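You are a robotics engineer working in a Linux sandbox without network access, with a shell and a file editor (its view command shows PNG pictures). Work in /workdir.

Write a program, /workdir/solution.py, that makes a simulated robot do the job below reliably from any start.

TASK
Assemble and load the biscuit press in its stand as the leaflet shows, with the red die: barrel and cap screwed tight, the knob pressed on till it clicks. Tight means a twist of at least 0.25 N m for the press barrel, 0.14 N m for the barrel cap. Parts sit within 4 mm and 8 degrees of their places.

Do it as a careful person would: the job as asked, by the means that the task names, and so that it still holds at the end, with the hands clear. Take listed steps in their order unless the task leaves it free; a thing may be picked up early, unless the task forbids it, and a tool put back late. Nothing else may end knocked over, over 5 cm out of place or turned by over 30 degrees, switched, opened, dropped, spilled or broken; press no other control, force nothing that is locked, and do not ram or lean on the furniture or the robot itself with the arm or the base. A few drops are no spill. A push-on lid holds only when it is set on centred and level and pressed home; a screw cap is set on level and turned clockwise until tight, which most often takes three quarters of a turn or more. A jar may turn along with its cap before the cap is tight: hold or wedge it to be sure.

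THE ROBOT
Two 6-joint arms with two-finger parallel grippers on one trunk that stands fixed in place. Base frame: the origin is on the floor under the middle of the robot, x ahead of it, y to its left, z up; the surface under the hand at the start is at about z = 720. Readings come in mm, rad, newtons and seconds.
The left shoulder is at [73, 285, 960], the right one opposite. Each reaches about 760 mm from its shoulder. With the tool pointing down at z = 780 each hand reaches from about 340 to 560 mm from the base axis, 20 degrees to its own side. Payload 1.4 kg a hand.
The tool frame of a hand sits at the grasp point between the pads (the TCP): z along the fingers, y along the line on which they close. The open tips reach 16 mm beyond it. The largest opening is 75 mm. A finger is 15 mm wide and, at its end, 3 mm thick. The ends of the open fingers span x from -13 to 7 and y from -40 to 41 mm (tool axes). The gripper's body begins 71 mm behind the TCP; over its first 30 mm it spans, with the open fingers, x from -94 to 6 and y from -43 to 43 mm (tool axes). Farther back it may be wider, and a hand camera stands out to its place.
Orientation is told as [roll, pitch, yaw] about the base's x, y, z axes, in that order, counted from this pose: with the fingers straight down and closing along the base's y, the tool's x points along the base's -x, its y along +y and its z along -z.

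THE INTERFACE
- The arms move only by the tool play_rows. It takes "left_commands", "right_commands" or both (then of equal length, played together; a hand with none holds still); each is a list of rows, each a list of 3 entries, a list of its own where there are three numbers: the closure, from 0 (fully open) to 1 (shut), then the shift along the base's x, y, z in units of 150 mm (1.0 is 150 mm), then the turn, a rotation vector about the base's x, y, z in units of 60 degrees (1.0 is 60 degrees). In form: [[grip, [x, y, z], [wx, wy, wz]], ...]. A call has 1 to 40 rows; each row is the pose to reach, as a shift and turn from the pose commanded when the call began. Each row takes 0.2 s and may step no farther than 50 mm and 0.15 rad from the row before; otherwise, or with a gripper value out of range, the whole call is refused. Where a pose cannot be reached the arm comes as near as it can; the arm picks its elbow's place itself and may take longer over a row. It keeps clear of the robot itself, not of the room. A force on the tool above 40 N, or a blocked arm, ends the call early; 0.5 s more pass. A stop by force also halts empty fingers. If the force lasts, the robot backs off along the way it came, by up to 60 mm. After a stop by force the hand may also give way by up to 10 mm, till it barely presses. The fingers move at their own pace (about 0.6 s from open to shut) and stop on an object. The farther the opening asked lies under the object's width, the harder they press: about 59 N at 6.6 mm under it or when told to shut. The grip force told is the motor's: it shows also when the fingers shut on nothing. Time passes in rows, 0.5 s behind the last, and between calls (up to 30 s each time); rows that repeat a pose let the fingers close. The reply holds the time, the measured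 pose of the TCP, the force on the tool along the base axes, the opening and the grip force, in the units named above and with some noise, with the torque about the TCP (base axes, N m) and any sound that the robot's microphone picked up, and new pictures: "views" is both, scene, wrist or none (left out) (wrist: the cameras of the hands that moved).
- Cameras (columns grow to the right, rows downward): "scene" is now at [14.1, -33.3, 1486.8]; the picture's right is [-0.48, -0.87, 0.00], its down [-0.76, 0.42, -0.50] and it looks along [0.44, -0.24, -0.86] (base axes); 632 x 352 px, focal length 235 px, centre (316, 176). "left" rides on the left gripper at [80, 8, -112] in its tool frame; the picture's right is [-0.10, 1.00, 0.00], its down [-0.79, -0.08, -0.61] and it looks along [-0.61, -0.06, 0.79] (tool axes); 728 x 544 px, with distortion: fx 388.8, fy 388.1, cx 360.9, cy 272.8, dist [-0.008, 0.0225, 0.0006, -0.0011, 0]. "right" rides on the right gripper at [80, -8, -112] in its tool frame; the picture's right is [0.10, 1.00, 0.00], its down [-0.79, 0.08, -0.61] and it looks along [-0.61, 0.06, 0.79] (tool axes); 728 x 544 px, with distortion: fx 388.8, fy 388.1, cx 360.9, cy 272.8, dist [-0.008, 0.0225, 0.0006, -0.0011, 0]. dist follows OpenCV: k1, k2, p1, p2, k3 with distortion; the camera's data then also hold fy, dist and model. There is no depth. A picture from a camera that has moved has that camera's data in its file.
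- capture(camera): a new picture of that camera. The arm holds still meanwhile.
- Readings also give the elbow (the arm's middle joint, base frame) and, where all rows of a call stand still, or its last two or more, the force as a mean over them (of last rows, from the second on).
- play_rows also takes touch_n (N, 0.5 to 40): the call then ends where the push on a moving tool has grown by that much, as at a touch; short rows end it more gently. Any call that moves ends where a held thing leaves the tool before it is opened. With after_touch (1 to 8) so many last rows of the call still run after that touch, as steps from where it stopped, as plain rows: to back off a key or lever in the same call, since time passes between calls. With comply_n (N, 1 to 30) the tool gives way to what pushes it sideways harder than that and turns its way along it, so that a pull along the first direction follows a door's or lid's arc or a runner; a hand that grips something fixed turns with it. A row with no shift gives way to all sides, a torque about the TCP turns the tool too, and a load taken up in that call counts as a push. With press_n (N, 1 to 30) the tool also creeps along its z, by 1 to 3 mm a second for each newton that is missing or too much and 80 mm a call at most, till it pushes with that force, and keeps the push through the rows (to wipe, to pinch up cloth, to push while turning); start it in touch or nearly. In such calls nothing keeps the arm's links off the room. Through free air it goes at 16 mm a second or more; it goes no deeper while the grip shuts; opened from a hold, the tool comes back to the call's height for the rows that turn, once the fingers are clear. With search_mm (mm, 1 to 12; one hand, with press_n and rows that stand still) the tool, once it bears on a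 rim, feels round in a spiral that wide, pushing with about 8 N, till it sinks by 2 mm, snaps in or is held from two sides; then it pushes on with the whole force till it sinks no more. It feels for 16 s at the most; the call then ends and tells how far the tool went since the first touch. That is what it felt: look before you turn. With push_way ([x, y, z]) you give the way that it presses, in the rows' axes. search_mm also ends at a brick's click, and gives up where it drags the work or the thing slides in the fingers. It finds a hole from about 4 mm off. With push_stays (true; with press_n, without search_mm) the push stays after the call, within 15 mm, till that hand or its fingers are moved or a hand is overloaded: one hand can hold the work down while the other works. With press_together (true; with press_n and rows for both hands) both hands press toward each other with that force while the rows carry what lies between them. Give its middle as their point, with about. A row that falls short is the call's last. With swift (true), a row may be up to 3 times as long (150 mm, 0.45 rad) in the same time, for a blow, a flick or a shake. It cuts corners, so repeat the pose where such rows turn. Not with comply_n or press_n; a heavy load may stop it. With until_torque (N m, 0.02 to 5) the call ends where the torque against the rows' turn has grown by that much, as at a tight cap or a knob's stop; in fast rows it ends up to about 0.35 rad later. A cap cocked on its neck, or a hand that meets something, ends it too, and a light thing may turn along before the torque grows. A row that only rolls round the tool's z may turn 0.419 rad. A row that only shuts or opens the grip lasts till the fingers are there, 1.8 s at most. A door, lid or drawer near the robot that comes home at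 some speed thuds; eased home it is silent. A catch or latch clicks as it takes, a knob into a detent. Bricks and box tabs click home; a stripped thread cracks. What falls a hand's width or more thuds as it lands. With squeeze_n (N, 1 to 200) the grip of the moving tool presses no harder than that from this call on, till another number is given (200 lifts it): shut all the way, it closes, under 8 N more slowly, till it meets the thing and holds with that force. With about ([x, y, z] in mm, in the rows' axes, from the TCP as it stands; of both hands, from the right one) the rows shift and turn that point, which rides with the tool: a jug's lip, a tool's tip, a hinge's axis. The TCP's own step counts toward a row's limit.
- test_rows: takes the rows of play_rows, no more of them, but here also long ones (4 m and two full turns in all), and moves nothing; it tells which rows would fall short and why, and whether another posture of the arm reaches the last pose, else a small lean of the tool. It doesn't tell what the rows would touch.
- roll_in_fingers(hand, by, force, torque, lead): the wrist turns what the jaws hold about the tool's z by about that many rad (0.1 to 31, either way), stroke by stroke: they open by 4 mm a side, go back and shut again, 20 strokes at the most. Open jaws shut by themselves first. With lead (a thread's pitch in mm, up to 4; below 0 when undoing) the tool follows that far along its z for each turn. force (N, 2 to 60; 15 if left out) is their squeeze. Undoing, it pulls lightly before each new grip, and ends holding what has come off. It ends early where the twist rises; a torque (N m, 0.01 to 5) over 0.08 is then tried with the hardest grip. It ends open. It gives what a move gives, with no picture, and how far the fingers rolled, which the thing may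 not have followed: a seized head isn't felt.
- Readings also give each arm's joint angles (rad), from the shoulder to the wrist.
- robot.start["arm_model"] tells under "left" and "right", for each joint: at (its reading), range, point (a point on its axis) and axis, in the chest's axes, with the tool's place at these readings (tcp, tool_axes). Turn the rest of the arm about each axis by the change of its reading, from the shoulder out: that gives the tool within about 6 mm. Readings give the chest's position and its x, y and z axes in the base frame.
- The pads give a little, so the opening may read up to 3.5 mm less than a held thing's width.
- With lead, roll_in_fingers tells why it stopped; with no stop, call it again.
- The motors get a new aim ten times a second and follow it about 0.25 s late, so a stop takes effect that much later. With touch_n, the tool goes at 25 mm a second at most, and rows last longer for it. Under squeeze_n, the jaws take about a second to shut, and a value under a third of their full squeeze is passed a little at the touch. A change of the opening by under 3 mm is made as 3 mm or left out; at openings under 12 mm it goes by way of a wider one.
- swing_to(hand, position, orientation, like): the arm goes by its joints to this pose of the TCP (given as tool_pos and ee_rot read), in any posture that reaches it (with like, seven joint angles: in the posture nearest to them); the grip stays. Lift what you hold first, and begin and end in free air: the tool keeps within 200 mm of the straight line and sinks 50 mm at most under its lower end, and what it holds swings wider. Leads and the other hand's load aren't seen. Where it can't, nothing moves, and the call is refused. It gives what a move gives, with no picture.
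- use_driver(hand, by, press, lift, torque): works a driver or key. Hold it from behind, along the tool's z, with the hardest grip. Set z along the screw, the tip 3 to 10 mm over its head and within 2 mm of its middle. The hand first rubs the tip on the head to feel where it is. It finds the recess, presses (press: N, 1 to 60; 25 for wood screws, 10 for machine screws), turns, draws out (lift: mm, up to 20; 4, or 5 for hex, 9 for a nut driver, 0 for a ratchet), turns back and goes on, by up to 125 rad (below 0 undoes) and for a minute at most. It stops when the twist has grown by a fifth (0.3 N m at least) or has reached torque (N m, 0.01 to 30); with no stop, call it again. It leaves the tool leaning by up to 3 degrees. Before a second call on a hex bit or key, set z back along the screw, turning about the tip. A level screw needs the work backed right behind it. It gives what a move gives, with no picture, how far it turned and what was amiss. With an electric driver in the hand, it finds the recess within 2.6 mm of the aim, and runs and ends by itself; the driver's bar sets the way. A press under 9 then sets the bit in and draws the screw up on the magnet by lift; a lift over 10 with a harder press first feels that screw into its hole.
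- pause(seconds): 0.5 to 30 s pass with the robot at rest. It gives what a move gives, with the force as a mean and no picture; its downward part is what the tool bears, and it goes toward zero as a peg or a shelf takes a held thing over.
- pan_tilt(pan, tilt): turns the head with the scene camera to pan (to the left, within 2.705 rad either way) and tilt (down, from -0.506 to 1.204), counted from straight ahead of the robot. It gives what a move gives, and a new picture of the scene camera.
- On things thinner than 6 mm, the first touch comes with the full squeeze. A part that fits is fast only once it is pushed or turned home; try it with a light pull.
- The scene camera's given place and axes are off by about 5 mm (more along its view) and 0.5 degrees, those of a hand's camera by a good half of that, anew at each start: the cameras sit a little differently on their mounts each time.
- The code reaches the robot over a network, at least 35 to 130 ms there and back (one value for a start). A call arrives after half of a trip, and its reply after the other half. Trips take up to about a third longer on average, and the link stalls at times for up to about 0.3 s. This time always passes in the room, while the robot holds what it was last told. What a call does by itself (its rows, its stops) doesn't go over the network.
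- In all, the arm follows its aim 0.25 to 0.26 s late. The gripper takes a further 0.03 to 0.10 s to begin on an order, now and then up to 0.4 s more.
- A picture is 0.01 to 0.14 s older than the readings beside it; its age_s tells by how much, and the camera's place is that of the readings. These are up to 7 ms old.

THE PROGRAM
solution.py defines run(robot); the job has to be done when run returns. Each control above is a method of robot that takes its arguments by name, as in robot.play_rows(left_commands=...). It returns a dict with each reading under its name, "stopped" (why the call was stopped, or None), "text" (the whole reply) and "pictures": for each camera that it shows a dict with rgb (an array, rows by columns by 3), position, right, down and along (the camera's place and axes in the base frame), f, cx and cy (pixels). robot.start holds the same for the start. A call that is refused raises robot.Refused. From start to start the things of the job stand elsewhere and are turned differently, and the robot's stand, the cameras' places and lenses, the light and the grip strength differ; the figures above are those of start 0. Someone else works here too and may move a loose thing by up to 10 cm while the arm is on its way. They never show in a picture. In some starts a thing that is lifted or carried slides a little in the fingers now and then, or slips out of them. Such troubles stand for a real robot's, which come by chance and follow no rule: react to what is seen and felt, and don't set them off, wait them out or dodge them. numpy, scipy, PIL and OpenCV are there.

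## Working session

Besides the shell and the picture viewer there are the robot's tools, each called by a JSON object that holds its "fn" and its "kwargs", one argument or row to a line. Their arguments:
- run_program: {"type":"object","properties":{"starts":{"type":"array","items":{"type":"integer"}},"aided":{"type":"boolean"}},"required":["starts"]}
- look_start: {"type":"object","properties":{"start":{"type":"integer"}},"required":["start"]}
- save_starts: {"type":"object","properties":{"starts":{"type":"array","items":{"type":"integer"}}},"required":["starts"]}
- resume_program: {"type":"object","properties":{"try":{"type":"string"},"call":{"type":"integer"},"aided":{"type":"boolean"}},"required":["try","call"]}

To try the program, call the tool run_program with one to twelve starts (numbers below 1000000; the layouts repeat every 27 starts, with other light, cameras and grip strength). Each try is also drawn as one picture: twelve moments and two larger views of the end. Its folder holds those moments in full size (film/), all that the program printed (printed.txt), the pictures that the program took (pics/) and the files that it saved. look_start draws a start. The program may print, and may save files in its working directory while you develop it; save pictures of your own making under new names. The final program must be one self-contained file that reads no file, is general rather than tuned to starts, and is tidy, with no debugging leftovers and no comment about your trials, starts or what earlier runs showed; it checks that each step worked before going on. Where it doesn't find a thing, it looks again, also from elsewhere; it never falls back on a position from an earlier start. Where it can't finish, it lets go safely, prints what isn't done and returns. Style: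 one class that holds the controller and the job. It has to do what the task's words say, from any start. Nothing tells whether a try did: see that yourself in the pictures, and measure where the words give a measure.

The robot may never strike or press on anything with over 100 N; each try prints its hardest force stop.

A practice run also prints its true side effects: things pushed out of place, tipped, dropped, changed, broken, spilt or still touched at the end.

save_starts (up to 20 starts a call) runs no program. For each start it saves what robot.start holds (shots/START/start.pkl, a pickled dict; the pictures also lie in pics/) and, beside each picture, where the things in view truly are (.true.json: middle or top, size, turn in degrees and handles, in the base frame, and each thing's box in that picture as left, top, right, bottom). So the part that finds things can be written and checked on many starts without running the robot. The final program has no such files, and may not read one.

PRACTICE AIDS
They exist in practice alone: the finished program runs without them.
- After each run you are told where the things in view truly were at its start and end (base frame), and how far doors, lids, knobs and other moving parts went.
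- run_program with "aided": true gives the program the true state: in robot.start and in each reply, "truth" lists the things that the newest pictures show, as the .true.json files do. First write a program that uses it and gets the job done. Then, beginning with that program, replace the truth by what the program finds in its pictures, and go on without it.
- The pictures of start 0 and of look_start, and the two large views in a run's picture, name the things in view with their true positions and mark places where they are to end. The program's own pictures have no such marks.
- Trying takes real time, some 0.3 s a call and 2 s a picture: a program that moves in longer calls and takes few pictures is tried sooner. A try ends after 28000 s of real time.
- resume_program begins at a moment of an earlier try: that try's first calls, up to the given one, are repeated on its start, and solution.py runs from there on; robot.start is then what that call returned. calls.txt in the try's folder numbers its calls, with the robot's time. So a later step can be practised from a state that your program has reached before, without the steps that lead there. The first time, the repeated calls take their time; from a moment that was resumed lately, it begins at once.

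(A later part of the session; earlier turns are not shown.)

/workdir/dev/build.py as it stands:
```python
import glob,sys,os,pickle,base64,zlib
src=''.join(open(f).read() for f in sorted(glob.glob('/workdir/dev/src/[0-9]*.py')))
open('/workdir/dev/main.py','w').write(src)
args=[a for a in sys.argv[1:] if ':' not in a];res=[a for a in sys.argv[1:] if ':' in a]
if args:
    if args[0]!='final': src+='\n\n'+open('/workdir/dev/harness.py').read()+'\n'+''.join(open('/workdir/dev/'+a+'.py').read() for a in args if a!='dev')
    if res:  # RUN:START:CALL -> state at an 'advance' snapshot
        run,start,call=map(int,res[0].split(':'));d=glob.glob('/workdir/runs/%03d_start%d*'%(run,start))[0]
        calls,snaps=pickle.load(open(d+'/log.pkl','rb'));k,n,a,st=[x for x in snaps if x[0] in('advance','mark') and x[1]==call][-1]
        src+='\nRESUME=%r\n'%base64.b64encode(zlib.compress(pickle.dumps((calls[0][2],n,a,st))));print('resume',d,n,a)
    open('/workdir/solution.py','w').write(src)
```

```bash
cd /workdir/dev; cat src/8_job.py
```

```text
    # ------------------------------------------------------------ handling

    def confirm(self, view, name, doubt):
        """Whether the newest picture shows a thing where it is believed to be, or within this further doubt."""
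        if name in view.seen and not shows(view, name):
            self.loosen(name, doubt)
            if not self.measure(view, name) or not shows(view, name):
                self.loosen(name, -doubt)
        return shows(view, name)

    def inspect(self, hand, name):
        """Take a picture and measure how a part lies in the fingers."""
        self.loosen(name, grip_doubt(self.frames[name], 1.0, 2.0))
        view = self.look(hand)
        self.confirm(view, name, grip_doubt(self.frames[name], 5, 12))
        return view

    def pick(self, name, plan):
        """Take a part as planned; False if it turns out to be elsewhere or is missed."""
        hand, part = plan.hand, JOB[name]
        grasp = inv(self.world(name)) @ plan.frame @ plan.grasp
        self.park(other_hand(hand))
        self.opening[hand] = open_width(name)
        planned = self.world(name) @ grasp
        self.travel(hand, planned @ slide(Z, -BACK_OFF))
        for back in (22, 0):
            view = self.look(hand)
            if not shows(view, name):
                self.lost.add(name)
                return False
            goal = self.world(name) @ grasp
            if self.mistaken(view, name) or pose_gap(planned, goal) > 14:
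                self.lift(hand, HOVER)
                return False
            self.tried += [goal] * (back > 0)
            self.glide(hand, goal @ slide(Z, -back), 12, touch_n=15)
        self.look(hand)
        goal = self.world(name) @ grasp
        self.settle(hand, goal, PAD, 1.2, 3)
        if not self.clasp(hand, name, part.squeeze):
            self.let_go(hand, name)
            return False
        self.take(hand, name, inv(self.world(hand)) @ goal @ inv(plan.grasp))
        return True

    def clasp(self, hand, name, squeeze):
        """Shut the fingers; tells whether they have met something as wide as the part."""
        self.grip(hand, 0, squeeze_n=squeeze)
        width = self.note(self.robot.pause(seconds=0.5))[hand + "_gripper_width"]
        return JOB[name].width - 8 < width < JOB[name].width + 6

    def take(self, hand, name, frame):
        """Note a part as gripped at this pose in the tool, and lift it clear."""
        height = HOVER if self.parents[name] == "board" else JOB[name].entries[0] + 10 - self.height(name)
        axis = frame[:3, 2] * (1, 0, 1) / norm(frame[::2, 2])
        frame = pose(PAD) @ pose(turn=np.cross(frame[:3, 2], axis)) @ pose(-PAD) @ frame
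        frame[1, 3] = 0
        self.origin, self.setbacks = self.world(name), 0
        self.believe(name, frame, grip_doubt(frame, 1.2, 2.0), hand)
        self.lift(hand, height)
        self.inspect(hand, name)

    def release(self, hand, name):
        """Stop pushing and open the fingers."""
        self.droop[hand] = np.zeros(6)
        self.glide(hand, self.world(hand))
        self.grip(hand, open_width(name))

    def let_go(self, hand, name, parent="board"):
        """Leave a part where it is and draw the hand away."""
        if self.held(hand):
            self.attach(name, parent, spread(1.5, 1.5))
        self.release(hand, name)
        self.lift(hand, BACK_OFF)

    def choose_spot(self, hand, name, wanted):
        """Where to put a held part down: at one of the wanted poses, else at a free one, else where it lay."""
        for spots in filter(None, (wanted, self.rest_poses(name), [self.origin])):
            options = [spot @ spin(Z, turn) for spot in spots for turn in
                       (GRASP_TURNS if abs(spot[2, 2]) > 0.9 and name != "ring" else np.arange(-4, 5) * 3 * DEG)]
            tools = np.array(options) @ inv(self.frames[name])
            cost = sum(self.strain(hand, slide(Z, height) @ tools, open_width(name), 16, [name]) for height in (4, 25))
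            if np.isfinite(cost.min()):
                return options[cost.argmin()]
        raise RuntimeError(f"there is no room to put the {name} down")

    def set_down(self, hand, name, wanted=()):
        """Put a held part down; it stays in the hand if something is in the way."""
        spot = self.choose_spot(hand, name, wanted)
        self.travel(hand, slide(Z, 20) @ spot @ inv(self.frames[name]))
        self.inspect(hand, name)
        self.settle(hand, slide(Z, 5) @ spot @ inv(self.frames[name]), self.frames[name][:3, 3], 1.5, 3)
        self.glide(hand, slide(Z, -3) @ spot @ inv(self.frames[name]), 3)
        centre, place = carry(np.array([self.world(name), spot]), MODELS[name].centre[None])[:, 0]
        if centre[2] > place[2] + 5.5:
            self.blocked.append(place)
            self.lift(hand, BACK_OFF)
            raise InterruptedError(f"the {name} did not come to rest")
        self.let_go(hand, name)
        self.loosen(name, self.resting_doubt(name, self.frames[name], 2, 3))
        self.look(hand)

    def fetch(self, name):
        """Take a part, and put it down again if the plan says so."""
        plan = self.plan(name)
        if self.pick(name, plan) and plan.spots:
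            self.set_down(plan.hand, name, plan.spots)

    # ------------------------------------------------------------ fitting

    def height(self, name):
        """Height of a part's foot over the foot of its base."""
        return self.world(name)[2, 3] - self.world(JOB[name].base)[2, 3]

    def aligned(self, name, height, turn):
        """The tool pose that holds a part upright over its base."""
        return self.seat(name, height) @ spin(Z, turn) @ inv(self.frames[name])

    def in_place(self, name):
        """Whether a part lies centred, level and deep enough in the press."""
        if self.parents[name] != "stand" or name == "knob" and not self.clicked:
            return False
        height = self.height(name)
        centre = carry(inv(self.seat(name, height)) @ self.world(name), MODELS[name].centre[None])[0]
        return name == "dough" or (norm(centre[:2]) < 3.5 and lean(self.world(name)) < 6 * DEG
                                   and height < JOB[name].rest + 3)

    def stand_moved(self, view):
        """Whether a picture that should show the stand shows neither it nor anything in it; it is then lost."""
        self.confirm(view, "stand", spread((3, 3, 0), (0, 0, 3)))
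        fits = [fit for name, fit in view.seen.items() if "stand" in (name, self.parents.get(name))]
        if fits and not any(fit.good for fit in fits):
            self.lost.add("stand")
        return "stand" in self.lost

    def enter(self, hand, name, turn, entry):
        """Centre a part just over an opening and let it in, lifting it again while it meets the rim."""
        part, trim = JOB[name], np.zeros(3)
        depth = min(5, entry - self.release_height(name) + 1)
        for offset in PECKS:
            self.settle(hand, pose(offset) @ self.aligned(name, entry + 4, turn), self.frames[name][:3, 3], 0.6)
            goal = pose(offset + trim) @ self.aligned(name, entry - depth, turn)
            self.glide(hand, goal, 2)
            if name in ("plunger", "knob"):
                self.bear(hand, goal, 3.0)
            if self.height(name) < entry - 0.45 * depth:
                return True
            trim -= 0.6 * ((self.world(name) - self.seat(name, 0))[:3, 3] - offset) * (1, 1, 0)
            self.glide(hand, self.aligned(name, entry + 4, turn), 3)
            self.inspect(hand, name)
        return False

    def release_height(self, name):
        """How deep a held part is lowered; one that is left to drop goes as deep as the fingertips allow."""
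        part = JOB[name]
        if name not in DROPPED:
            return part.release
        tips = np.insert(TIP_CORNERS + PAD[::2], 1, 0, 1)
        return part.release + part.tip - carry(inv(self.frames[name]), tips)[:, 2].min()

    def insert(self, hand, name):
        """Put a held part into the press; False if it has to be put down and taken anew."""
        part = JOB[name]
        turns = np.array([0, np.pi]) if name == "ring" else GRASP_TURNS
        holds = spin(Z, turns) @ inv(self.frames[name])
        brace, cost = min(((brace, self.seat_costs(hand, name, holds, brace)) for brace in self.braces(hand, name)),
                          key=lambda pair: pair[1].min())
        if not np.isfinite(cost.min()) or self.setbacks > 1:
            return False
        if brace and not self.brace(other_hand(hand), brace.hold):
            return True
        turn = turns[cost.argmin()]
        self.travel(hand, self.aligned(name, part.entries[0] + HOVER, turn))
        above = self.inspect(hand, name)
        if self.stand_moved(above):
            return True
        self.settle(hand, self.aligned(name, part.entries[0] + 7, turn), self.frames[name][:3, 3], 1.0, 2)
        fitted = ((shows(self.inspect(hand, name), name) or shows(above, name))
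                  and all(self.enter(hand, name, turn, entry) for entry in part.entries)
                  and self.send_home(hand, name, self.aligned(name, self.release_height(name), turn)))
        if not fitted:
            self.glide(hand, self.aligned(name, part.entries[0] + HOVER, turn))
            return False
        self.let_go(hand, name, "stand")
        self.check_seat(hand, name, part.rest, turn)
        return True

    def send_home(self, hand, name, goal):
        """Lower a part that has entered to where it is let go; False if the knob does not click."""
        if name == "knob":
            return self.click_on(hand)
        if name == "plunger":
            self.shove(hand, goal)
        else:
            self.glide(hand, goal, 3)
        return True

    def shove(self, hand, goal):
        """Move the tool up or down to a pose against the plunger's friction."""
        way = np.sign((self.world(hand) - goal)[2, 3])
        self.glide(hand, goal, 3)
        for force in np.arange(1.5, 11, 1.5):
            if way * (self.world(hand) - goal)[2, 3] > 0.6:
                self.bear(hand, goal, way * force)

    def click_on(self, hand):
        """Press the knob ever harder until it clicks, then lower the plunger with it; False if it does not."""
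        self.sounds.clear()
        with suppress(InterruptedError):
            for force in np.arange(4, 38, 2.5):
                if self.sounds or not self.bear(hand, None, force):
                    break
        self.clicked = any(word in str(self.sounds) for word in ("click", "snap"))
        self.bear(hand)
        if self.clicked:
            self.believe("knob", self.frames["plunger"] @ slide(Z, JOB["knob"].seat), spread(0.5, 0.5), "stand")
            self.unbrace()
            self.slide_plunger(hand)
        else:
            self.tried += [self.world(hand), self.world(self.bracing)]
        return self.clicked

    def brace(self, hand, hold):
        """Pinch the raised plunger's rod from the side and lie on the cap, so that no push reaches the dough."""
        self.park(other_hand(hand))
        self.opening[hand] = open_width("plunger")
        self.travel(hand, slide(Z, 10) @ self.collar() @ hold @ slide(Z, -BACK_OFF))
        self.bracing = hand
        for back in (35, 0):
            self.loosen("plunger", spread((0.3, 0.3, 3), 0.3))
            if self.stand_moved(self.look(hand)):
                return False
            goal = slide(Z, 8) @ self.collar() @ hold @ slide(Z, -back)
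            self.glide(hand, goal, 10)
            self.settle(hand, goal, BRACE_PAD, 1.5, 2)
        self.look(hand)
        self.settle(hand, slide(Z, 4) @ self.collar() @ hold, BRACE_PAD, 0.7)
        self.bear(hand, self.collar() @ hold, 1.5)
        return self.clasp(hand, "plunger", 60) and self.height("plunger") > RAISED - 2

    def unbrace(self):
        """Take away the hand that holds the plunger's rod, if one does."""
        hand, self.bracing = self.bracing, None
        if hand:
            self.release(hand, "knob")
            self.glide(hand, slide(Z, 8) @ self.world(hand) @ slide(Z, -BACK_OFF))
            self.park(hand)

    def plunger_offset(self):
        """How far the plunger has to rise: clear of the dough for the knob, and back once that is on."""
        self.clicked &= self.parents["knob"] == "stand"
        if self.clicked:
            self.believe("plunger", self.frames["knob"] @ slide(Z, -JOB["knob"].seat), spread(0.3, 0.3), "stand")
        return (JOB["plunger"].seat if self.clicked else RAISED) - self.height("plunger")

    def slide_plunger(self, hand):
        """Move the gripped plunger by its offset."""
        start = self.world(hand)
        self.shove(hand, slide(Z, self.plunger_offset()) @ start)
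        self.frames["plunger"] = slide(Z, (self.world(hand) - start)[2, 3]) @ self.frames["plunger"]

    def shift_plunger(self):
        """Take the plunger by its rod, or by the knob, and slide it to where it has to be."""
        name = "knob" if self.clicked else "plunger"
        costs = {hand: self.top_costs(hand, name) for hand in SIDE if not self.held(hand)}
        hand = min(costs, key=lambda hand: costs[hand].min())
        if not np.isfinite(costs[hand].min()):
            raise RuntimeError("the plunger is out of reach")
        hold = grasps(name)[np.unravel_index(costs[hand].argmin(), costs[hand].shape)]
        self.hover(hand, name, hold)
        if self.stand_moved(self.look(hand)):
            return
        if self.reach_down(hand, name, hold, 40):
            self.slide_plunger(hand)
        self.let_go(hand, name)
        self.check_seat(hand, name, JOB[name].seat if self.clicked else self.height(name))

    def check_seat(self, hand, name, height, turn=0.0):
        """Look for a part that has been let go in the press; it counts as lost unless it shows there."""
        self.loosen("stand", spread((0.5, 0.5, 0), (0, 0, 0.5)))
        for roll in (None, 0.6, -0.6):
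            expected = inv(self.world("stand")) @ self.seat(name, height) @ spin(Z, turn)
            self.believe(name, expected, spread((0.6, 0.6, 1.5), (0.5, 0.5, 1)), "stand")
            view = self.look(hand) if roll is None else self.look_at(hand, self.world(name)[:3, 3], 260, roll)
            if view and (self.loaded(view) if name == "dough" else self.confirm(view, name, spread((1.5, 1.5, 6), 6))):
                return True
        self.lost.add(name)
        return False

    def loaded(self, view):
        """Whether the mouth of the barrel shows the colour of the dough."""
        mouth = carry(self.relative(view.camera, "barrel")[0], rings((6, 100), (13, 100)))
        return sample(view.tints["yellow"] * view.free, project(view, mouth)[None]).mean() > 100

    def hover(self, hand, name, hold):
        """Bring an open hand over a part in the press."""
        self.park(other_hand(hand))
        self.opening[hand] = open_width(name)
        self.travel(hand, self.seat(name, self.height(name) + HOVER) @ hold)

    def reach_down(self, hand, name, hold, squeeze):
        """Grip a part that is in the press."""
        goal = self.seat(name, self.height(name)) @ hold
        self.glide(hand, goal, 6)
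        self.settle(hand, goal, PAD, 0.8, 3)
        return self.clasp(hand, name, squeeze)

    def screw(self, name):
        """Turn a part down its thread, stroke by stroke; True once it is tight at the bottom."""
        part, (hand, stroke) = JOB[name], self.plan_stroke(name)
        # The motors measure a twist well only while the wrist is not bent sideways.
        straight = stroke[abs(self.aim(hand, self.seat(name, part.seat) @ stroke[:-3])[:, 4]).argmin()]
        self.hover(hand, name, stroke[0])
        snug = False
        for _ in range(int(8 * 2 * np.pi / STROKE_STEP / len(stroke))):
            if self.stand_moved(self.look(hand)):
                return False
            axis, hold = self.seat(name, self.height(name)), straight if snug else stroke[0]
            if not self.reach_down(hand, name, hold, 60 if snug else 9):
                break
            stopped = self.tighten(hand, name) if snug else self.wind(hand, axis, stroke)
            turned = bearing(inv(axis) @ self.world(hand) @ inv(hold))
            self.frames[name] = self.frames[name] @ slide(Z, -PITCH * turned / (2 * np.pi))
            self.loosen(name, spread((0.1, 0.1, 0.5), 0.1))
            self.loosen("stand", spread((0.5, 0.5, 0), (0, 0, 1)))
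            self.release(hand, name)
            if snug and stopped:
                self.lift(hand, BACK_OFF)
                self.check_seat(hand, name, self.height(name))
                return self.in_place(name) and self.height(name) < (part.rest + part.seat) / 2
            snug = not snug and (stopped or self.height(name) < part.seat + 0.5)
            back = bearing(inv(axis) @ self.world(hand) @ inv(stroke[0])) - snug * bearing(straight @ inv(stroke[0]))
            turns = spin(Z, np.linspace(-back, 0, 12))
            self.follow(hand, self.aim(hand, axis @ turns @ (straight if snug else stroke[0])), 0.8)
        self.let_go(hand, name)
        return False

    def wind(self, hand, axis, stroke):
        """Take a lightly gripped part through one stroke; True if it resists on the way."""
        angles = np.arange(2 * len(stroke) - 1) * STROKE_STEP / 2
        sink = np.minimum(3, angles / DEG) + PITCH * angles / (2 * np.pi)
        tools = axis @ slide(Z, -sink) @ spin(Z, -angles) @ stroke[0]
        return bool(self.steer(hand, tools, until_torque=0.2)["stopped"])

    def tighten(self, hand, name):
        """Twist a part ever harder while pressing the stand down; True once it stands a surely tight twist."""
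        start, wanted = self.world(hand), TIGHT[name] + TWIST_MARGIN
        torque, turned, twists = wanted, 0.0, [0.0]
        for _ in range(14):
            if not self.bear(hand, None, 12.0, torque):
                self.bear(hand, None, 4.0, torque)
            twists.append(self.reply[hand + "_moment"][2])
            before, turned = turned, bearing(self.world(hand) @ inv(start))
            if turned - before < 0.6 * DEG and np.mean(twists[-2:]) > wanted:
                return True
            if turned > 15 * DEG:
                break
            torque = min(torque + np.clip(wanted + 0.08 - twists[-1], 0, 0.15), 2.5 * wanted)
        return False

    def drag_stand(self, target):
        """Take the barrel from the side and slide the stand with it toward a place; True once it is there."""
        self.refresh("stand")
        shift = (target - self.world("stand")[:3, 3]) * (1, 1, 0)
        if norm(shift) < 20:
            return True
        hand, hold = self.plan_drag(shift)
        self.park(other_hand(hand))
        self.opening[hand] = open_width("barrel")
        self.travel(hand, self.seat("barrel", self.height("barrel")) @ hold @ slide(Z, -BACK_OFF))
        if self.stand_moved(self.look(hand)):
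            return False
        if self.reach_down(hand, "barrel", hold, 60):
            start, way, force = self.world(hand), shift / norm(shift), 0.0
            grasp = inv(start) @ self.world("stand")
            self.lost.add("stand")
            for length in np.arange(0, norm(shift), 5):
                self.bear(hand, slide(way, length) @ start, force, way=way)
                force = np.clip(force + 0.08 * (length - (self.world(hand) - start)[:3, 3] @ way), 0, 15)
            self.bear(hand)
            dragged = inv(self.world("board")) @ self.world(hand) @ grasp
            self.believe("stand", level(dragged, 0), spread((3, 3, 0.2), (0.1, 0.1, 3)), "board")
        self.release(hand, "barrel")
        self.glide(hand, self.world(hand) @ slide(Z, -BACK_OFF))
        self.stand_moved(self.look(hand))
        return False

    def draw_stand_near(self):
        """Drag the stand to the middle as far as it takes for both hands to reach it; True if they do already."""
        place = self.world("stand")[:3, 3]
        if max(norm((place - shoulder(hand))[:2]) for hand in SIDE) < BRACE_REACH:
            return True
        self.home = place if self.home is None else self.home
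        aside = np.sqrt((BRACE_REACH - 45) ** 2 - (place - shoulder("left"))[0] ** 2) - shoulder("left")[1]
        return self.drag_stand(np.array([place[0], np.sign(place[1]) * max(aside, 0), place[2]]))

    # ------------------------------------------------------------ the job

    def recover(self, trouble):
        """After a stop: free the hands, and count what has left the fingers as lost."""
        self.note(self.robot.pause(seconds=1.5))
        self.unbrace()
        for hand in list(self.adrift):
            load = self.held(hand)
            if load and ("left the tool" in trouble or self.reply[hand + "_gripper_width"] < JOB[load].width - 8):
                self.attach(load, "board", spread(1, 1))
                self.lost.add(load)
            if not self.held(hand):
                self.grip(hand, max(self.opening[hand], min(75, self.reply[hand + "_gripper_width"] + 25)))
            self.lift(hand, BACK_OFF)

    def secure(self, name):
        """Stand a part up that any jolt could set rolling off the board; True once it is safe."""
        self.refresh("stand", name)
        if self.parents[name] in SIDE:
            self.set_down(self.parents[name], name)
        elif precarious(name, self.frames[name]):
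            self.fetch(name)
        else:
            return True
        return False

    def advance(self, name):
        """Take the next step that brings a part to its place; True once it is there and fast."""
        self.refresh("stand", JOB[name].base, name)
        hand = self.parents[name]
        if name == "knob" and hand == "board" and not self.draw_stand_near():
            return False
        if name == "knob" and abs(self.plunger_offset()) > 2:
            self.shift_plunger()
        elif hand in SIDE:
            keep = self.insert(hand, name)
            self.unbrace()
            if not keep:
                self.set_down(hand, name)
        elif self.in_place(name):
            return name not in TIGHT or self.screw(name)
        else:
            self.fetch(name)
        return False

    def persist(self, step, *args):
        """Repeat a step until it reports success, recovering from stops on the way."""
        trouble = None
        for _ in range(ATTEMPTS):
            try:
                if trouble:
                    self.recover(trouble)
                trouble = None
                if step(*args):
                    return
            except InterruptedError as stop:
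                trouble = str(stop)
        raise RuntimeError(trouble or "it failed at every attempt")

    def withdraw(self):
        """Put down what the hands still hold and take them away."""
        for hand in SIDE:
            if load := self.held(hand):
                self.set_down(hand, load)
            self.park(hand)
        return True

    def run(self):
        to_do = list(JOB)
        try:
            self.persist(self.survey)
            self.persist(self.secure, "barrel")
            while to_do:
                self.persist(self.advance, to_do[0])
                to_do.pop(0)
            if self.home is not None:
                self.persist(self.drag_stand, self.home)
        except (RuntimeError, self.robot.Refused) as trouble:
            undone = f"fitting the {', '.join(to_do)}" if to_do else "putting the stand back"
            print(f"Not done: {undone} ({trouble}).")
        try:
            self.persist(self.withdraw)
        except (RuntimeError, self.robot.Refused) as trouble:
            print(f"The hands could not be taken clear ({trouble}).")
```

```bash
cd /workdir; python dev/build.py dev; python -c "import ast;ast.parse(open('solution.py').read())"; cat dev/harness.py
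```

```text
# ======================= dev harness =======================
import pickle, time, copy, traceback, os
np.set_printoptions(precision=2, suppress=True, linewidth=220)
LOGF = open('out.txt', 'w', buffering=1)
def log(*a): print(*a, file=LOGF)
def slim(r): return {**r, "pictures": {c: {a: x for a, x in p.items() if a != "rgb"} for c, p in (r.get("pictures") or {}).items()}}
class Tap:
    def __init__(s, r): s.r = r; s.start = r.start; s.Refused = r.Refused; s.calls = [('start', {}, r.start)]; s.n = 0
    def __getattr__(s, name):
        def f(**k):
            t = time.time(); r = getattr(s.r, name)(**k); s.n += 1; s.calls.append((name, k, slim(r)))
            o = {a: b for a, b in k.items() if not a.endswith('_commands') and a != 'views'}
            h = next((a[:-9] for a in k if a.endswith('_commands')), None)
            if h and name != 'test_rows' and (set(o) - {'touch_n'} or r.get('stopped')):
                extra = [l for l in r['text'].split('\n') if not l.startswith(('t:', 'left_', 'right_', 'chest', 'head pan', 'left joints', 'right joints', 'truth', 'views', 'picture'))]
                log('   #%d' % s.n, h, len(k[h + '_commands']), o, 'F', r[h + '_wrist_force'], 'M', r[h + '_moment'], 'w', r[h + '_gripper_width'], r[h + '_finger_force'], '|', ' '.join(extra)[:400])
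            else:
                for l in r.get('text', '').split('\n'):
                    if 'sound' in l or 'heard' in l: log('   #%d' % s.n, l[:200])
            return r
        return f
def state(b): return copy.deepcopy({k: v for k, v in b.__dict__.items() if k not in ('robot', 'reply')})
SNAPS = []
def brief(a):
    if isinstance(a, np.ndarray): return '%s<%.0f' % (a[:3, 3].round(1), lean(a) / DEG) if a.shape == (4, 4) else str(a.round(1)) if a.size < 7 else 'arr'
    if isinstance(a, (list, tuple)): return '(' + ','.join(brief(x) for x in a[:4]) + ')' if not (a and isinstance(a[0], Record)) else '%d views' % len(a)
    if isinstance(a, Record): return 'R{' + ' '.join('%s=%s' % (k, brief(v)) for k, v in a.__dict__.items() if k in ('hand', 'cost', 'tilt', 'spots', 'support')) + '}'
    return '%.2f' % a if isinstance(a, float) else str(a)
def trace(name, result=False):
    f = getattr(BiscuitPress, name, None)
    if f is None: return
    def g(b, *a, **k):
        if not result: log('#%d t%.0f %s' % (b.robot.n, b.reply['t'], name), *map(brief, a)); SNAPS.append((name, b.robot.n, a, state(b))) if name in CHECKPOINTS else None
        t = time.time(); r = f(b, *a, **k)
        if result: log('#%d t%.0f %s' % (b.robot.n, b.reply['t'], name), *map(brief, a), '->', brief(r), '%.1fs' % (time.time() - t))
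        return r
    setattr(BiscuitPress, name, g)
CHECKPOINTS = ('advance', 'survey', 'secure')
_study = BiscuitPress.study
def study(b, hand, picture, fingers=False):
    pre = state(b); SNAPS.append(('study', b.robot.n, (hand, fingers), pre))
    v = _study(b, hand, picture, fingers); SNAPS.append(('studied', b.robot.n, (hand, v.eye), state(b)))
    log('   #%d look %s' % (b.robot.n, hand), ' '.join('%s%s:%.2f/%.0f' % ('' if x.good else '!', k.replace(' die', ''), x.support, x.surprise) for k, x in v.seen.items()))
    return v
BiscuitPress.study = study
for n_ in 'survey secure advance drag_stand pick insert screw set_down recover locate withdraw check_seat shift_plunger'.split(): trace(n_)
for n_ in 'find plan enter tighten wind brace click_on'.split(): trace(n_, True)
def miss(b, name):
    e = (b.world(name) @ pose(MODELS[name].centre) - b.seat(name, MODELS[name].centre[2]))[:3, 3]
    return 'xy %s h %.1f lean %.1f' % (e[:2].round(1), b.height(name), lean(b.world(name)) / DEG)
_in_place = BiscuitPress.in_place
def in_place(b, name):
    r = _in_place(b, name)
    if b.parents[name] == 'stand': log('   in_place', name, r, miss(b, name), tru(b.reply, *b.watch))
    return r
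BiscuitPress.in_place = in_place
TN = {'stand': 'press stand', 'ring': 'winged nose ring', 'die': 'flower die', 'barrel': 'press barrel', 'dough': 'dough log', 'plunger': 'plunger', 'cap': 'barrel cap', 'knob': 'plunger knob'}
def tru(r, *names):
    T = {x['name']: x for x in r.get('truth', [])}
    return ' '.join('%s[%.0f %.0f %.0f y%.0f t%.0f]' % (n[:2], *T[TN[n]]['centre'], T[TN[n]]['yaw'], T[TN[n]]['tilt']) for n in names if TN[n] in T)
BiscuitPress.watch = ('stand',)
_advance = BiscuitPress.advance
def advance(b, name):
    BiscuitPress.watch = ('stand', name) + ('plunger',) * (name == 'knob'); return _advance(b, name)
BiscuitPress.advance = advance
_bear = BiscuitPress.bear
def bear(b, hand, goal=None, force=0.0, torque=0.0, way=-Z):
    w0 = b.world(hand); ok = _bear(b, hand, goal, force, torque, way); r = b.reply; w = b.world(hand); goal = w0 if goal is None else goal
    log('      #%d bear %.1f %.2f' % (b.robot.n, force, torque), 'F', r[hand + '_wrist_force'], 'M', r[hand + '_moment'], 'off', (w - goal)[:3, 3].round(1), (twist(w @ inv(goal))[3:] / DEG).round(1), 'z %.1f' % w[2, 3], 'dyaw %.2f' % (twist(w @ inv(w0))[5] / DEG), r.get('heard') or '', tru(r, *b.watch), '' if ok else 'REFUSED')
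    return ok
BiscuitPress.bear = bear
_send = BiscuitPress.send
def send(b, hand, tools, **k):
    try: return _send(b, hand, tools, **k)
    except InterruptedError as e:
        log('   #%d STOP' % b.robot.n, e, '|', ' < '.join(f.name for f in traceback.extract_stack()[-2::-1] if f.name not in ('g', 'f', '<module>'))[:120]); raise
BiscuitPress.send = send
def finish(b):
    try:
        for n in b.things(): log('end', n, b.parents[n], brief(b.world(n) @ pose(MODELS[n].centre)), brief(b.frames[n]))
    except Exception: pass
    calls = [(n, k, {**r, 'pictures': {c: {a: x for a, x in p.items() if a != 'rgb'} for c, p in (r.get('pictures') or {}).items()}}) for n, k, r in b.robot.calls]
    pickle.dump((calls, SNAPS), open('log.pkl', 'wb'))
def job(b, until=None):
    names = list(JOB)
    if not hasattr(b, 'first'): b.persist(b.survey)
    for name in names[names.index(getattr(b, 'first', 'ring')):names.index(until) if until else None]: b.persist(b.advance, name)
def body(b):
    if hasattr(b, 'first'): job(b); b.home is None or b.persist(b.drag_stand, b.home); b.persist(b.withdraw)
    else: b.run()
def run(robot):
    tap = Tap(robot)
    if 'RESUME' in globals():
        import base64, zlib
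        tap.start, tap.n, a, st = pickle.loads(zlib.decompress(base64.b64decode(RESUME)))
        b = BiscuitPress(tap); b.__dict__.update(st); b.reply = robot.start; b.first = a[0]
        tap.calls = [('start', {}, tap.start)] + [('skip', {}, {})] * (tap.n - 1) + [('resume', {}, {**robot.start, 'pictures': {}})]
    else:
        for h in SIDE: tap.start.setdefault('pictures', {}).setdefault(h, dict(position=[0, 0, 0], right=[1, 0, 0], down=[0, 1, 0], along=[0, 0, 1]))
        b = BiscuitPress(tap)
    try: body(b)
    except Exception: log(traceback.format_exc()); print(traceback.format_exc()[-600:])
    finally: finish(b)
```

{"fn": "run_program", "kwargs": {
  "starts": [25,18,1,2,4,7,9,21],
  "aided": true
}}

```text
start 25: the program ran to its end; ended at 1397 s after 643 calls; force stops 0; side effects: none; picture: runs/028_start25/film.png
truly, at the start (base frame, mm): press stand middle [566.0, -344.0, 744.0], turned 170.0 degrees; winged nose ring middle [355.0, 21.0, 740.0], turned -88.0 degrees; flower die middle [427.0, 218.0, 734.0], turned -65.0 degrees; dough log middle [368.0, -309.0, 765.0], turned 64.0 degrees; plunger middle [373.0, -224.0, 763.0], turned 92.0 degrees; press barrel middle [550.0, 59.0, 757.0], turned -67.0 degrees; barrel cap middle [601.0, -145.0, 739.0], turned 107.0 degrees; plunger knob middle [391.0, -144.0, 744.0], turned 30.0 degrees; white prep board middle [505.0, -100.0, 725.0], turned -90.0 degrees; clover die middle [510.0, 165.0, 734.0], turned -90.0 degrees; ring die middle [590.0, 140.0, 734.0], turned -90.0 degrees
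truly, at the end (base frame, mm): press stand middle [557.0, -233.0, 744.0], turned 171.0 degrees; winged nose ring middle [517.0, -129.0, 759.0], turned 145.0 degrees; flower die middle [514.0, -131.0, 759.0], turned 145.0 degrees; plunger middle [577.0, -43.0, 758.0], turned 146.0 degrees; press barrel middle [546.0, -87.0, 759.0], turned -35.0 degrees; barrel cap middle [573.0, -48.0, 759.0], turned -35.0 degrees; plunger knob middle [371.0, -47.0, 744.0], turned 33.0 degrees; clover die middle [471.0, 268.0, 734.0], turned -87.0 degrees; sugared doughnut middle [528.0, -669.0, 888.0]; ring die middle [553.0, 248.0, 734.0], turned -87.0 degrees
truly, parts that move: pasta roller crank turns from 0 (shut) to 360 (open) degrees: -0 at the start, -0 to -0 on the way, -0 at the end; cooking apple basket slides from 0 (shut) to 250 (open) mm: 0 at the start, 0 to 0 on the way, 0 at the end
Not done: fitting the knob (the plunger was not found).

start 18: the program ran to its end; ended at 1606 s after 766 calls; force stops 0; side effects: none; picture: runs/028_start18/film.png
truly, at the start (base frame, mm): press stand middle [477.0, -75.0, 744.0], turned -120.0 degrees; winged nose ring middle [412.0, 346.0, 742.0], turned -166.0 degrees; flower die middle [372.0, 216.0, 734.0], turned 43.0 degrees; dough log middle [466.0, -291.0, 765.0], turned -77.0 degrees; plunger middle [539.0, -341.0, 763.0], turned -82.0 degrees; press barrel middle [483.0, 97.0, 757.0], turned 173.0 degrees; barrel cap middle [364.0, 132.0, 739.0], turned 94.0 degrees; plunger knob middle [357.0, -251.0, 744.0], turned 128.0 degrees; white prep board middle [468.0, 2.0, 725.0], turned -91.0 degrees; clover die middle [479.0, 266.0, 734.0], turned -91.0 degrees; ring die middle [559.0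, 240.0, 734.0], turned -91.0 degrees
truly, at the end (base frame, mm): press stand middle [477.0, -75.0, 744.0], turned -120.0 degrees; winged nose ring middle [478.0, -75.0, 758.0], turned 60.0 degrees; plunger middle [478.0, -75.0, 862.0], turned -46.0 degrees; press barrel middle [478.0, -75.0, 809.0], turned 3.0 degrees; barrel cap middle [478.0, -75.0, 857.0], turned -114.0 degrees; plunger knob middle [478.0, -75.0, 897.0], turned -158.0 degrees; sugared doughnut middle [478.0, -569.0, 888.0]; clover die middle [479.0, 266.0, 734.0], turned -91.0 degrees; sugared doughnut middle [570.0, -571.0, 888.0]; doughnut tray middle [525.0, -630.0, 878.0], turned -90.0 degrees; sugared doughnut middle [480.0, -688.0, 888.0]; cooking apple middle [421.0, -524.0, 666.0], turned -8.0 degrees; ring die middle [559.0, 240.0, 734.0], turned -91.0 degrees; sugared doughnut middle [571.0, -688.0, 888.0]; cooking apple middle [429.0, -617.0, 666.0], turned -29.0 degrees; cooking apple middle [535.0, -517.0, 666.0], turned 2.0 degrees
truly, parts that move: pasta roller crank turns from 0 (shut) to 360 (open) degrees: -0 at the start, -0 to -0 on the way, -0 at the end; cooking apple basket slides from 0 (shut) to 250 (open) mm: 0 at the start, 0 to 0 on the way, 0 at the end

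start 1: the program ran to its end; ended at 1183 s after 526 calls; force stops 0; side effects: none; picture: runs/028_start1/film.png
truly, at the start (base frame, mm): press stand middle [296.0, -8.0, 744.0], turned -167.0 degrees; winged nose ring middle [313.0, 127.0, 742.0], turned -9.0 degrees; flower die middle [426.0, 102.0, 734.0], turned -98.0 degrees; dough log middle [467.0, 23.0, 765.0], turned -104.0 degrees; plunger middle [304.0, -336.0, 763.0], turned 12.0 degrees; press barrel middle [196.0, 217.0, 751.0], turned -117.0 degrees; barrel cap middle [217.0, -135.0, 738.0], turned -98.0 degrees; plunger knob middle [500.0, -329.0, 744.0], turned -105.0 degrees; clover die middle [360.0, 222.0, 734.0], turned -89.0 degrees; ring die middle [441.0, 199.0, 734.0], turned -89.0 degrees; sugared doughnut middle [378.0, -619.0, 888.0]; white prep board middle [361.0, -43.0, 725.0], turned -89.0 degrees; sugared doughnut middle [470.0, -621.0, 888.0]; pasta roller crank middle [703.0, -295.0, 928.0], turned to -0.0 degrees (shut 0.0, open 360.0); doughnut tray middle [425.0, -680.0, 878.0], turned -90.0 degrees; cooking apple middle [321.0, -574.0, 666.0], turned -8.0 degrees
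truly, at the end (base frame, mm): press stand middle [296.0, -8.0, 744.0], turned -168.0 degrees; winged nose ring middle [296.0, -8.0, 758.0], turned 12.0 degrees; plunger middle [296.0, -7.0, 862.0], turned -17.0 degrees; press barrel middle [296.0, -8.0, 809.0], turned 88.0 degrees; barrel cap middle [296.0, -8.0, 857.0], turned 119.0 degrees; plunger knob middle [296.0, -7.0, 898.0], turned -22.0 degrees; sugared doughnut middle [378.0, -619.0, 888.0]; clover die middle [360.0, 222.0, 734.0], turned -89.0 degrees; sugared doughnut middle [470.0, -621.0, 888.0]; ring die middle [441.0, 199.0, 734.0], turned -89.0 degrees; doughnut tray middle [425.0, -680.0, 878.0], turned -90.0 degrees; sugared doughnut middle [380.0, -738.0, 888.0]; cooking apple middle [321.0, -574.0, 666.0], turned -8.0 degrees; cooking apple middle [435.0, -567.0, 666.0], turned 2.0 degrees; sugared doughnut middle [471.0, -738.0, 888.0]; pasta roller crank middle [703.0, -295.0, 928.0], turned to -0.0 degrees (shut 0.0, open 360.0)
truly, parts that move: pasta roller crank turns from 0 (shut) to 360 (open) degrees: -0 at the start, -0 to -0 on the way, -0 at the end; cooking apple basket slides from 0 (shut) to 250 (open) mm: 0 at the start, 0 to 0 on the way, 0 at the end

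start 2: the program ran to its end; ended at 1340 s after 604 calls; force stops 0; side effects: none; picture: runs/028_start2/film.png
truly, at the start (base frame, mm): press stand middle [557.0, 151.0, 744.0], turned -138.0 degrees; winged nose ring middle [249.0, 190.0, 742.0], turned 68.0 degrees; flower die middle [380.0, 189.0, 734.0], turned 40.0 degrees; dough log middle [375.0, 48.0, 765.0], turned -80.0 degrees; plunger middle [627.0, -139.0, 763.0], turned 151.0 degrees; press barrel middle [464.0, 227.0, 757.0], turned 127.0 degrees; barrel cap middle [539.0, -161.0, 739.0], turned -113.0 degrees; plunger knob middle [634.0, 89.0, 744.0], turned 116.0 degrees; white prep board middle [432.0, 138.0, 725.0], turned -49.0 degrees; clover die middle [262.0, 341.0, 734.0], turned -49.0 degrees; ring die middle [339.0, 375.0, 734.0], turned -49.0 degrees; biscuit press leaflet middle [612.0, 446.0, 1005.0], turned -46.0 degrees
truly, at the end (base frame, mm): press stand middle [558.0, 150.0, 744.0], turned -139.0 degrees; winged nose ring middle [558.0, 150.0, 758.0], turned -139.0 degrees; plunger middle [559.0, 150.0, 862.0], turned 155.0 degrees; press barrel middle [558.0, 150.0, 809.0], turned -124.0 degrees; barrel cap middle [558.0, 150.0, 857.0], turned 94.0 degrees; plunger knob middle [559.0, 150.0, 898.0], turned 44.0 degrees; clover die middle [263.0, 341.0, 734.0], turned -49.0 degrees; ring die middle [339.0, 374.0, 734.0], turned -49.0 degrees; biscuit press leaflet middle [612.0, 446.0, 1005.0], turned -46.0 degrees; white prep board middle [432.0, 137.0, 725.0], turned -49.0 degrees
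truly, parts that move: pasta roller crank turns from 0 (shut) to 360 (open) degrees: -0 at the start, -0 to -0 on the way, -0 at the end; pasta roller front roll turns from 0 (shut) to 360 (open) degrees: 0 at the start, 0 to 0 on the way, 0 at the end; cooking apple basket slides from 0 (shut) to 250 (open) mm: 0 at the start, 0 to 0 on the way, 0 at the end; pasta roller back roll turns from 0 (shut) to 360 (open) degrees: -0 at the start, -0 to -0 on the way, -0 at the end

start 4: the program ran to its end; ended at 1360 s after 625 calls; force stops 0; side effects: press dough broken; picture: runs/028_start4/film.png
truly, at the start (base frame, mm): press stand middle [385.0, 0.0, 744.0], turned -90.0 degrees; winged nose ring middle [422.0, 153.0, 742.0], turned -97.0 degrees; flower die middle [548.0, 116.0, 734.0], turned 52.0 degrees; dough log middle [503.0, -80.0, 765.0], turned -6.0 degrees; plunger middle [245.0, -185.0, 758.0], turned -9.0 degrees; press barrel middle [302.0, 323.0, 757.0], turned -153.0 degrees; barrel cap middle [520.0, -164.0, 739.0], turned -60.0 degrees; plunger knob middle [400.0, -305.0, 744.0], turned 48.0 degrees; white prep board middle [405.0, 0.0, 725.0], turned -90.0 degrees; clover die middle [410.0, 265.0, 734.0], turned -90.0 degrees; ring die middle [490.0, 240.0, 734.0], turned -90.0 degrees; pasta roller crank middle [753.0, -245.0, 928.0], turned to -0.0 degrees (shut 0.0, open 360.0); cooking apple middle [371.0, -524.0, 666.0], turned -8.0 degrees
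truly, at the end (base frame, mm): press stand middle [386.0, 0.0, 744.0], turned -90.0 degrees; winged nose ring middle [386.0, 0.0, 758.0], turned -90.0 degrees; plunger middle [386.0, -1.0, 862.0], turned 138.0 degrees; press barrel middle [386.0, 0.0, 809.0], turned -90.0 degrees; barrel cap middle [386.0, 0.0, 857.0], turned -162.0 degrees; plunger knob middle [386.0, -1.0, 898.0], turned 72.0 degrees; clover die middle [410.0, 265.0, 734.0], turned -90.0 degrees; sugared doughnut middle [520.0, -571.0, 888.0]; doughnut tray middle [475.0, -630.0, 878.0], turned -90.0 degrees; ring die middle [490.0, 240.0, 734.0], turned -90.0 degrees; sugared doughnut middle [430.0, -688.0, 888.0]; cooking apple middle [371.0, -524.0, 666.0], turned -8.0 degrees; sugared doughnut middle [521.0, -688.0, 888.0]; cooking apple middle [485.0, -517.0, 666.0], turned 2.0 degrees; cooking apple middle [379.0, -617.0, 666.0], turned -29.0 degrees
truly, parts that move: pasta roller crank turns from 0 (shut) to 360 (open) degrees: -0 at the start, -0 to -0 on the way, -0 at the end; pasta roller front roll turns from 0 (shut) to 360 (open) degrees: 0 at the start, 0 to 0 on the way, 0 at the end; pasta roller back roll turns from 0 (shut) to 360 (open) degrees: -0 at the start, -0 to -0 on the way, -0 at the end; cooking apple basket slides from 0 (shut) to 250 (open) mm: 0 at the start, 0 to 0 on the way, 0 at the end

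start 7: the program ran to its end; ended at 2205 s after 1064 calls; force stops 0; side effects: none; picture: runs/028_start7/film.png
truly, at the start (base frame, mm): press stand middle [587.0, 52.0, 744.0], turned -161.0 degrees; winged nose ring middle [440.0, 228.0, 742.0], turned -85.0 degrees; flower die middle [382.0, 60.0, 734.0], turned 24.0 degrees; dough log middle [587.0, -148.0, 765.0], turned -35.0 degrees; plunger middle [540.0, -308.0, 763.0], turned 112.0 degrees; press barrel middle [369.0, 357.0, 757.0], turned -34.0 degrees; barrel cap middle [430.0, -270.0, 739.0], turned -63.0 degrees; plunger knob middle [354.0, -175.0, 744.0], turned -105.0 degrees; sugared doughnut middle [478.0, -519.0, 888.0]; white prep board middle [479.0, 47.0, 725.0], turned -91.0 degrees; sugared doughnut middle [570.0, -521.0, 888.0]; clover die middle [487.0, 312.0, 734.0], turned -91.0 degrees; doughnut tray middle [525.0, -580.0, 878.0], turned -90.0 degrees; cooking apple middle [421.0, -474.0, 666.0], turned -8.0 degrees; ring die middle [567.0, 286.0, 734.0], turned -91.0 degrees; cooking apple middle [535.0, -467.0, 666.0], turned 2.0 degrees
truly, at the end (base frame, mm): press stand middle [588.0, 51.0, 744.0], turned -161.0 degrees; winged nose ring middle [588.0, 51.0, 758.0], turned -161.0 degrees; plunger middle [588.0, 51.0, 862.0], turned -146.0 degrees; press barrel middle [588.0, 51.0, 809.0], turned -35.0 degrees; barrel cap middle [588.0, 51.0, 857.0], turned 168.0 degrees; plunger knob middle [588.0, 51.0, 898.0], turned -96.0 degrees; sugared doughnut middle [478.0, -519.0, 888.0]; clover die middle [487.0, 312.0, 734.0], turned -91.0 degrees; sugared doughnut middle [570.0, -521.0, 888.0]; doughnut tray middle [525.0, -580.0, 878.0], turned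 -90.0 degrees; sugared doughnut middle [480.0, -638.0, 888.0]; cooking apple middle [421.0, -474.0, 666.0], turned -8.0 degrees; ring die middle [567.0, 286.0, 734.0], turned -91.0 degrees; sugared doughnut middle [571.0, -638.0, 888.0]; cooking apple middle [429.0, -567.0, 666.0], turned -29.0 degrees; cooking apple middle [535.0, -467.0, 666.0], turned 2.0 degrees
truly, parts that move: pasta roller crank turns from 0 (shut) to 360 (open) degrees: -0 at the start, -0 to -0 on the way, -0 at the end; pasta roller front roll turns from 0 (shut) to 360 (open) degrees: 0 at the start, 0 to 0 on the way, 0 at the end; cooking apple basket slides from 0 (shut) to 250 (open) mm: 0 at the start, 0 to 0 on the way, 0 at the end

start 9: the program ran to its end; ended at 1563 s after 738 calls; force stops 0; side effects: none; picture: runs/028_start9/film.png
truly, at the start (base frame, mm): press stand middle [284.0, -99.0, 744.0], turned -75.0 degrees; winged nose ring middle [456.0, 29.0, 742.0], turned -168.0 degrees; flower die middle [269.0, 323.0, 734.0], turned 71.0 degrees; dough log middle [476.0, -225.0, 765.0], turned -14.0 degrees; plunger middle [504.0, -114.0, 763.0], turned -14.0 degrees; press barrel middle [489.0, 165.0, 757.0], turned 150.0 degrees; barrel cap middle [316.0, -304.0, 739.0], turned 4.0 degrees; plunger knob middle [402.0, -292.0, 744.0], turned 53.0 degrees; white prep board middle [371.0, 12.0, 725.0], turned -91.0 degrees; clover die middle [380.0, 277.0, 734.0], turned -91.0 degrees; pasta roller crank middle [703.0, -245.0, 928.0], turned to -0.0 degrees (shut 0.0, open 360.0); ring die middle [460.0, 251.0, 734.0], turned -91.0 degrees; cooking apple middle [321.0, -524.0, 666.0], turned -8.0 degrees; cooking apple middle [435.0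, -517.0, 666.0], turned 2.0 degrees
truly, at the end (base frame, mm): press stand middle [284.0, -99.0, 744.0], turned -76.0 degrees; winged nose ring middle [284.0, -99.0, 758.0], turned -76.0 degrees; plunger middle [284.0, -99.0, 862.0], turned -97.0 degrees; press barrel middle [284.0, -99.0, 809.0], turned -84.0 degrees; barrel cap middle [284.0, -99.0, 857.0], turned -176.0 degrees; plunger knob middle [284.0, -99.0, 898.0], turned 85.0 degrees; sugared doughnut middle [378.0, -569.0, 888.0]; sugared doughnut middle [470.0, -571.0, 888.0]; clover die middle [380.0, 277.0, 734.0], turned -91.0 degrees; doughnut tray middle [425.0, -630.0, 878.0], turned -90.0 degrees; ring die middle [460.0, 251.0, 734.0], turned -91.0 degrees; sugared doughnut middle [380.0, -688.0, 888.0]; cooking apple middle [321.0, -524.0, 666.0], turned -8.0 degrees; sugared doughnut middle [471.0, -688.0, 888.0]; cooking apple middle [435.0, -517.0, 666.0], turned 2.0 degrees; cooking apple middle [329.0, -617.0, 666.0], turned -29.0 degrees
truly, parts that move: pasta roller crank turns from 0 (shut) to 360 (open) degrees: -0 at the start, -0 to -0 on the way, -0 at the end; cooking apple basket slides from 0 (shut) to 250 (open) mm: 0 at the start, 0 to 0 on the way, 0 at the end; pasta roller front roll turns from 0 (shut) to 360 (open) degrees: 0 at the start, 0 to 0 on the way, 0 at the end; pasta roller back roll turns from 0 (shut) to 360 (open) degrees: -0 at the start, -0 to -0 on the way, -0 at the end

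start 21: the program ran to its end; ended at 1654 s after 756 calls; force stops 0; side effects: none; picture: runs/028_start21/film.png
truly, at the start (base frame, mm): press stand middle [541.0, 60.0, 744.0], turned -139.0 degrees; winged nose ring middle [250.0, 112.0, 742.0], turned -29.0 degrees; flower die middle [335.0, 19.0, 734.0], turned -120.0 degrees; dough log middle [400.0, 102.0, 765.0], turned 86.0 degrees; plunger middle [587.0, -73.0, 763.0], turned -147.0 degrees; press barrel middle [394.0, -42.0, 757.0], turned 167.0 degrees; barrel cap middle [430.0, 205.0, 739.0], turned -156.0 degrees; plunger knob middle [666.0, -182.0, 744.0], turned -145.0 degrees; ring die middle [308.0, 296.0, 734.0], turned -45.0 degrees; clover die middle [234.0, 257.0, 734.0], turned -45.0 degrees; white prep board middle [417.0, 66.0, 725.0], turned -45.0 degrees; biscuit press leaflet middle [629.0, 416.0, 1006.0], turned -44.0 degrees
truly, at the end (base frame, mm): press stand middle [541.0, 59.0, 744.0], turned -140.0 degrees; winged nose ring middle [541.0, 59.0, 758.0], turned 40.0 degrees; plunger middle [542.0, 59.0, 862.0], turned -136.0 degrees; press barrel middle [541.0, 59.0, 809.0], turned -82.0 degrees; barrel cap middle [541.0, 59.0, 857.0], turned -37.0 degrees; plunger knob middle [542.0, 59.0, 898.0], turned -67.0 degrees; ring die middle [309.0, 296.0, 734.0], turned -45.0 degrees; clover die middle [234.0, 257.0, 734.0], turned -45.0 degrees; biscuit press leaflet middle [629.0, 416.0, 1006.0], turned -44.0 degrees; white prep board middle [417.0, 65.0, 725.0], turned -45.0 degrees
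truly, parts that move: pasta roller crank turns from 0 (shut) to 360 (open) degrees: -0 at the start, -0 to -0 on the way, -0 at the end; cooking apple basket slides from 0 (shut) to 250 (open) mm: 0 at the start, 0 to 0 on the way, 0 at the end
```

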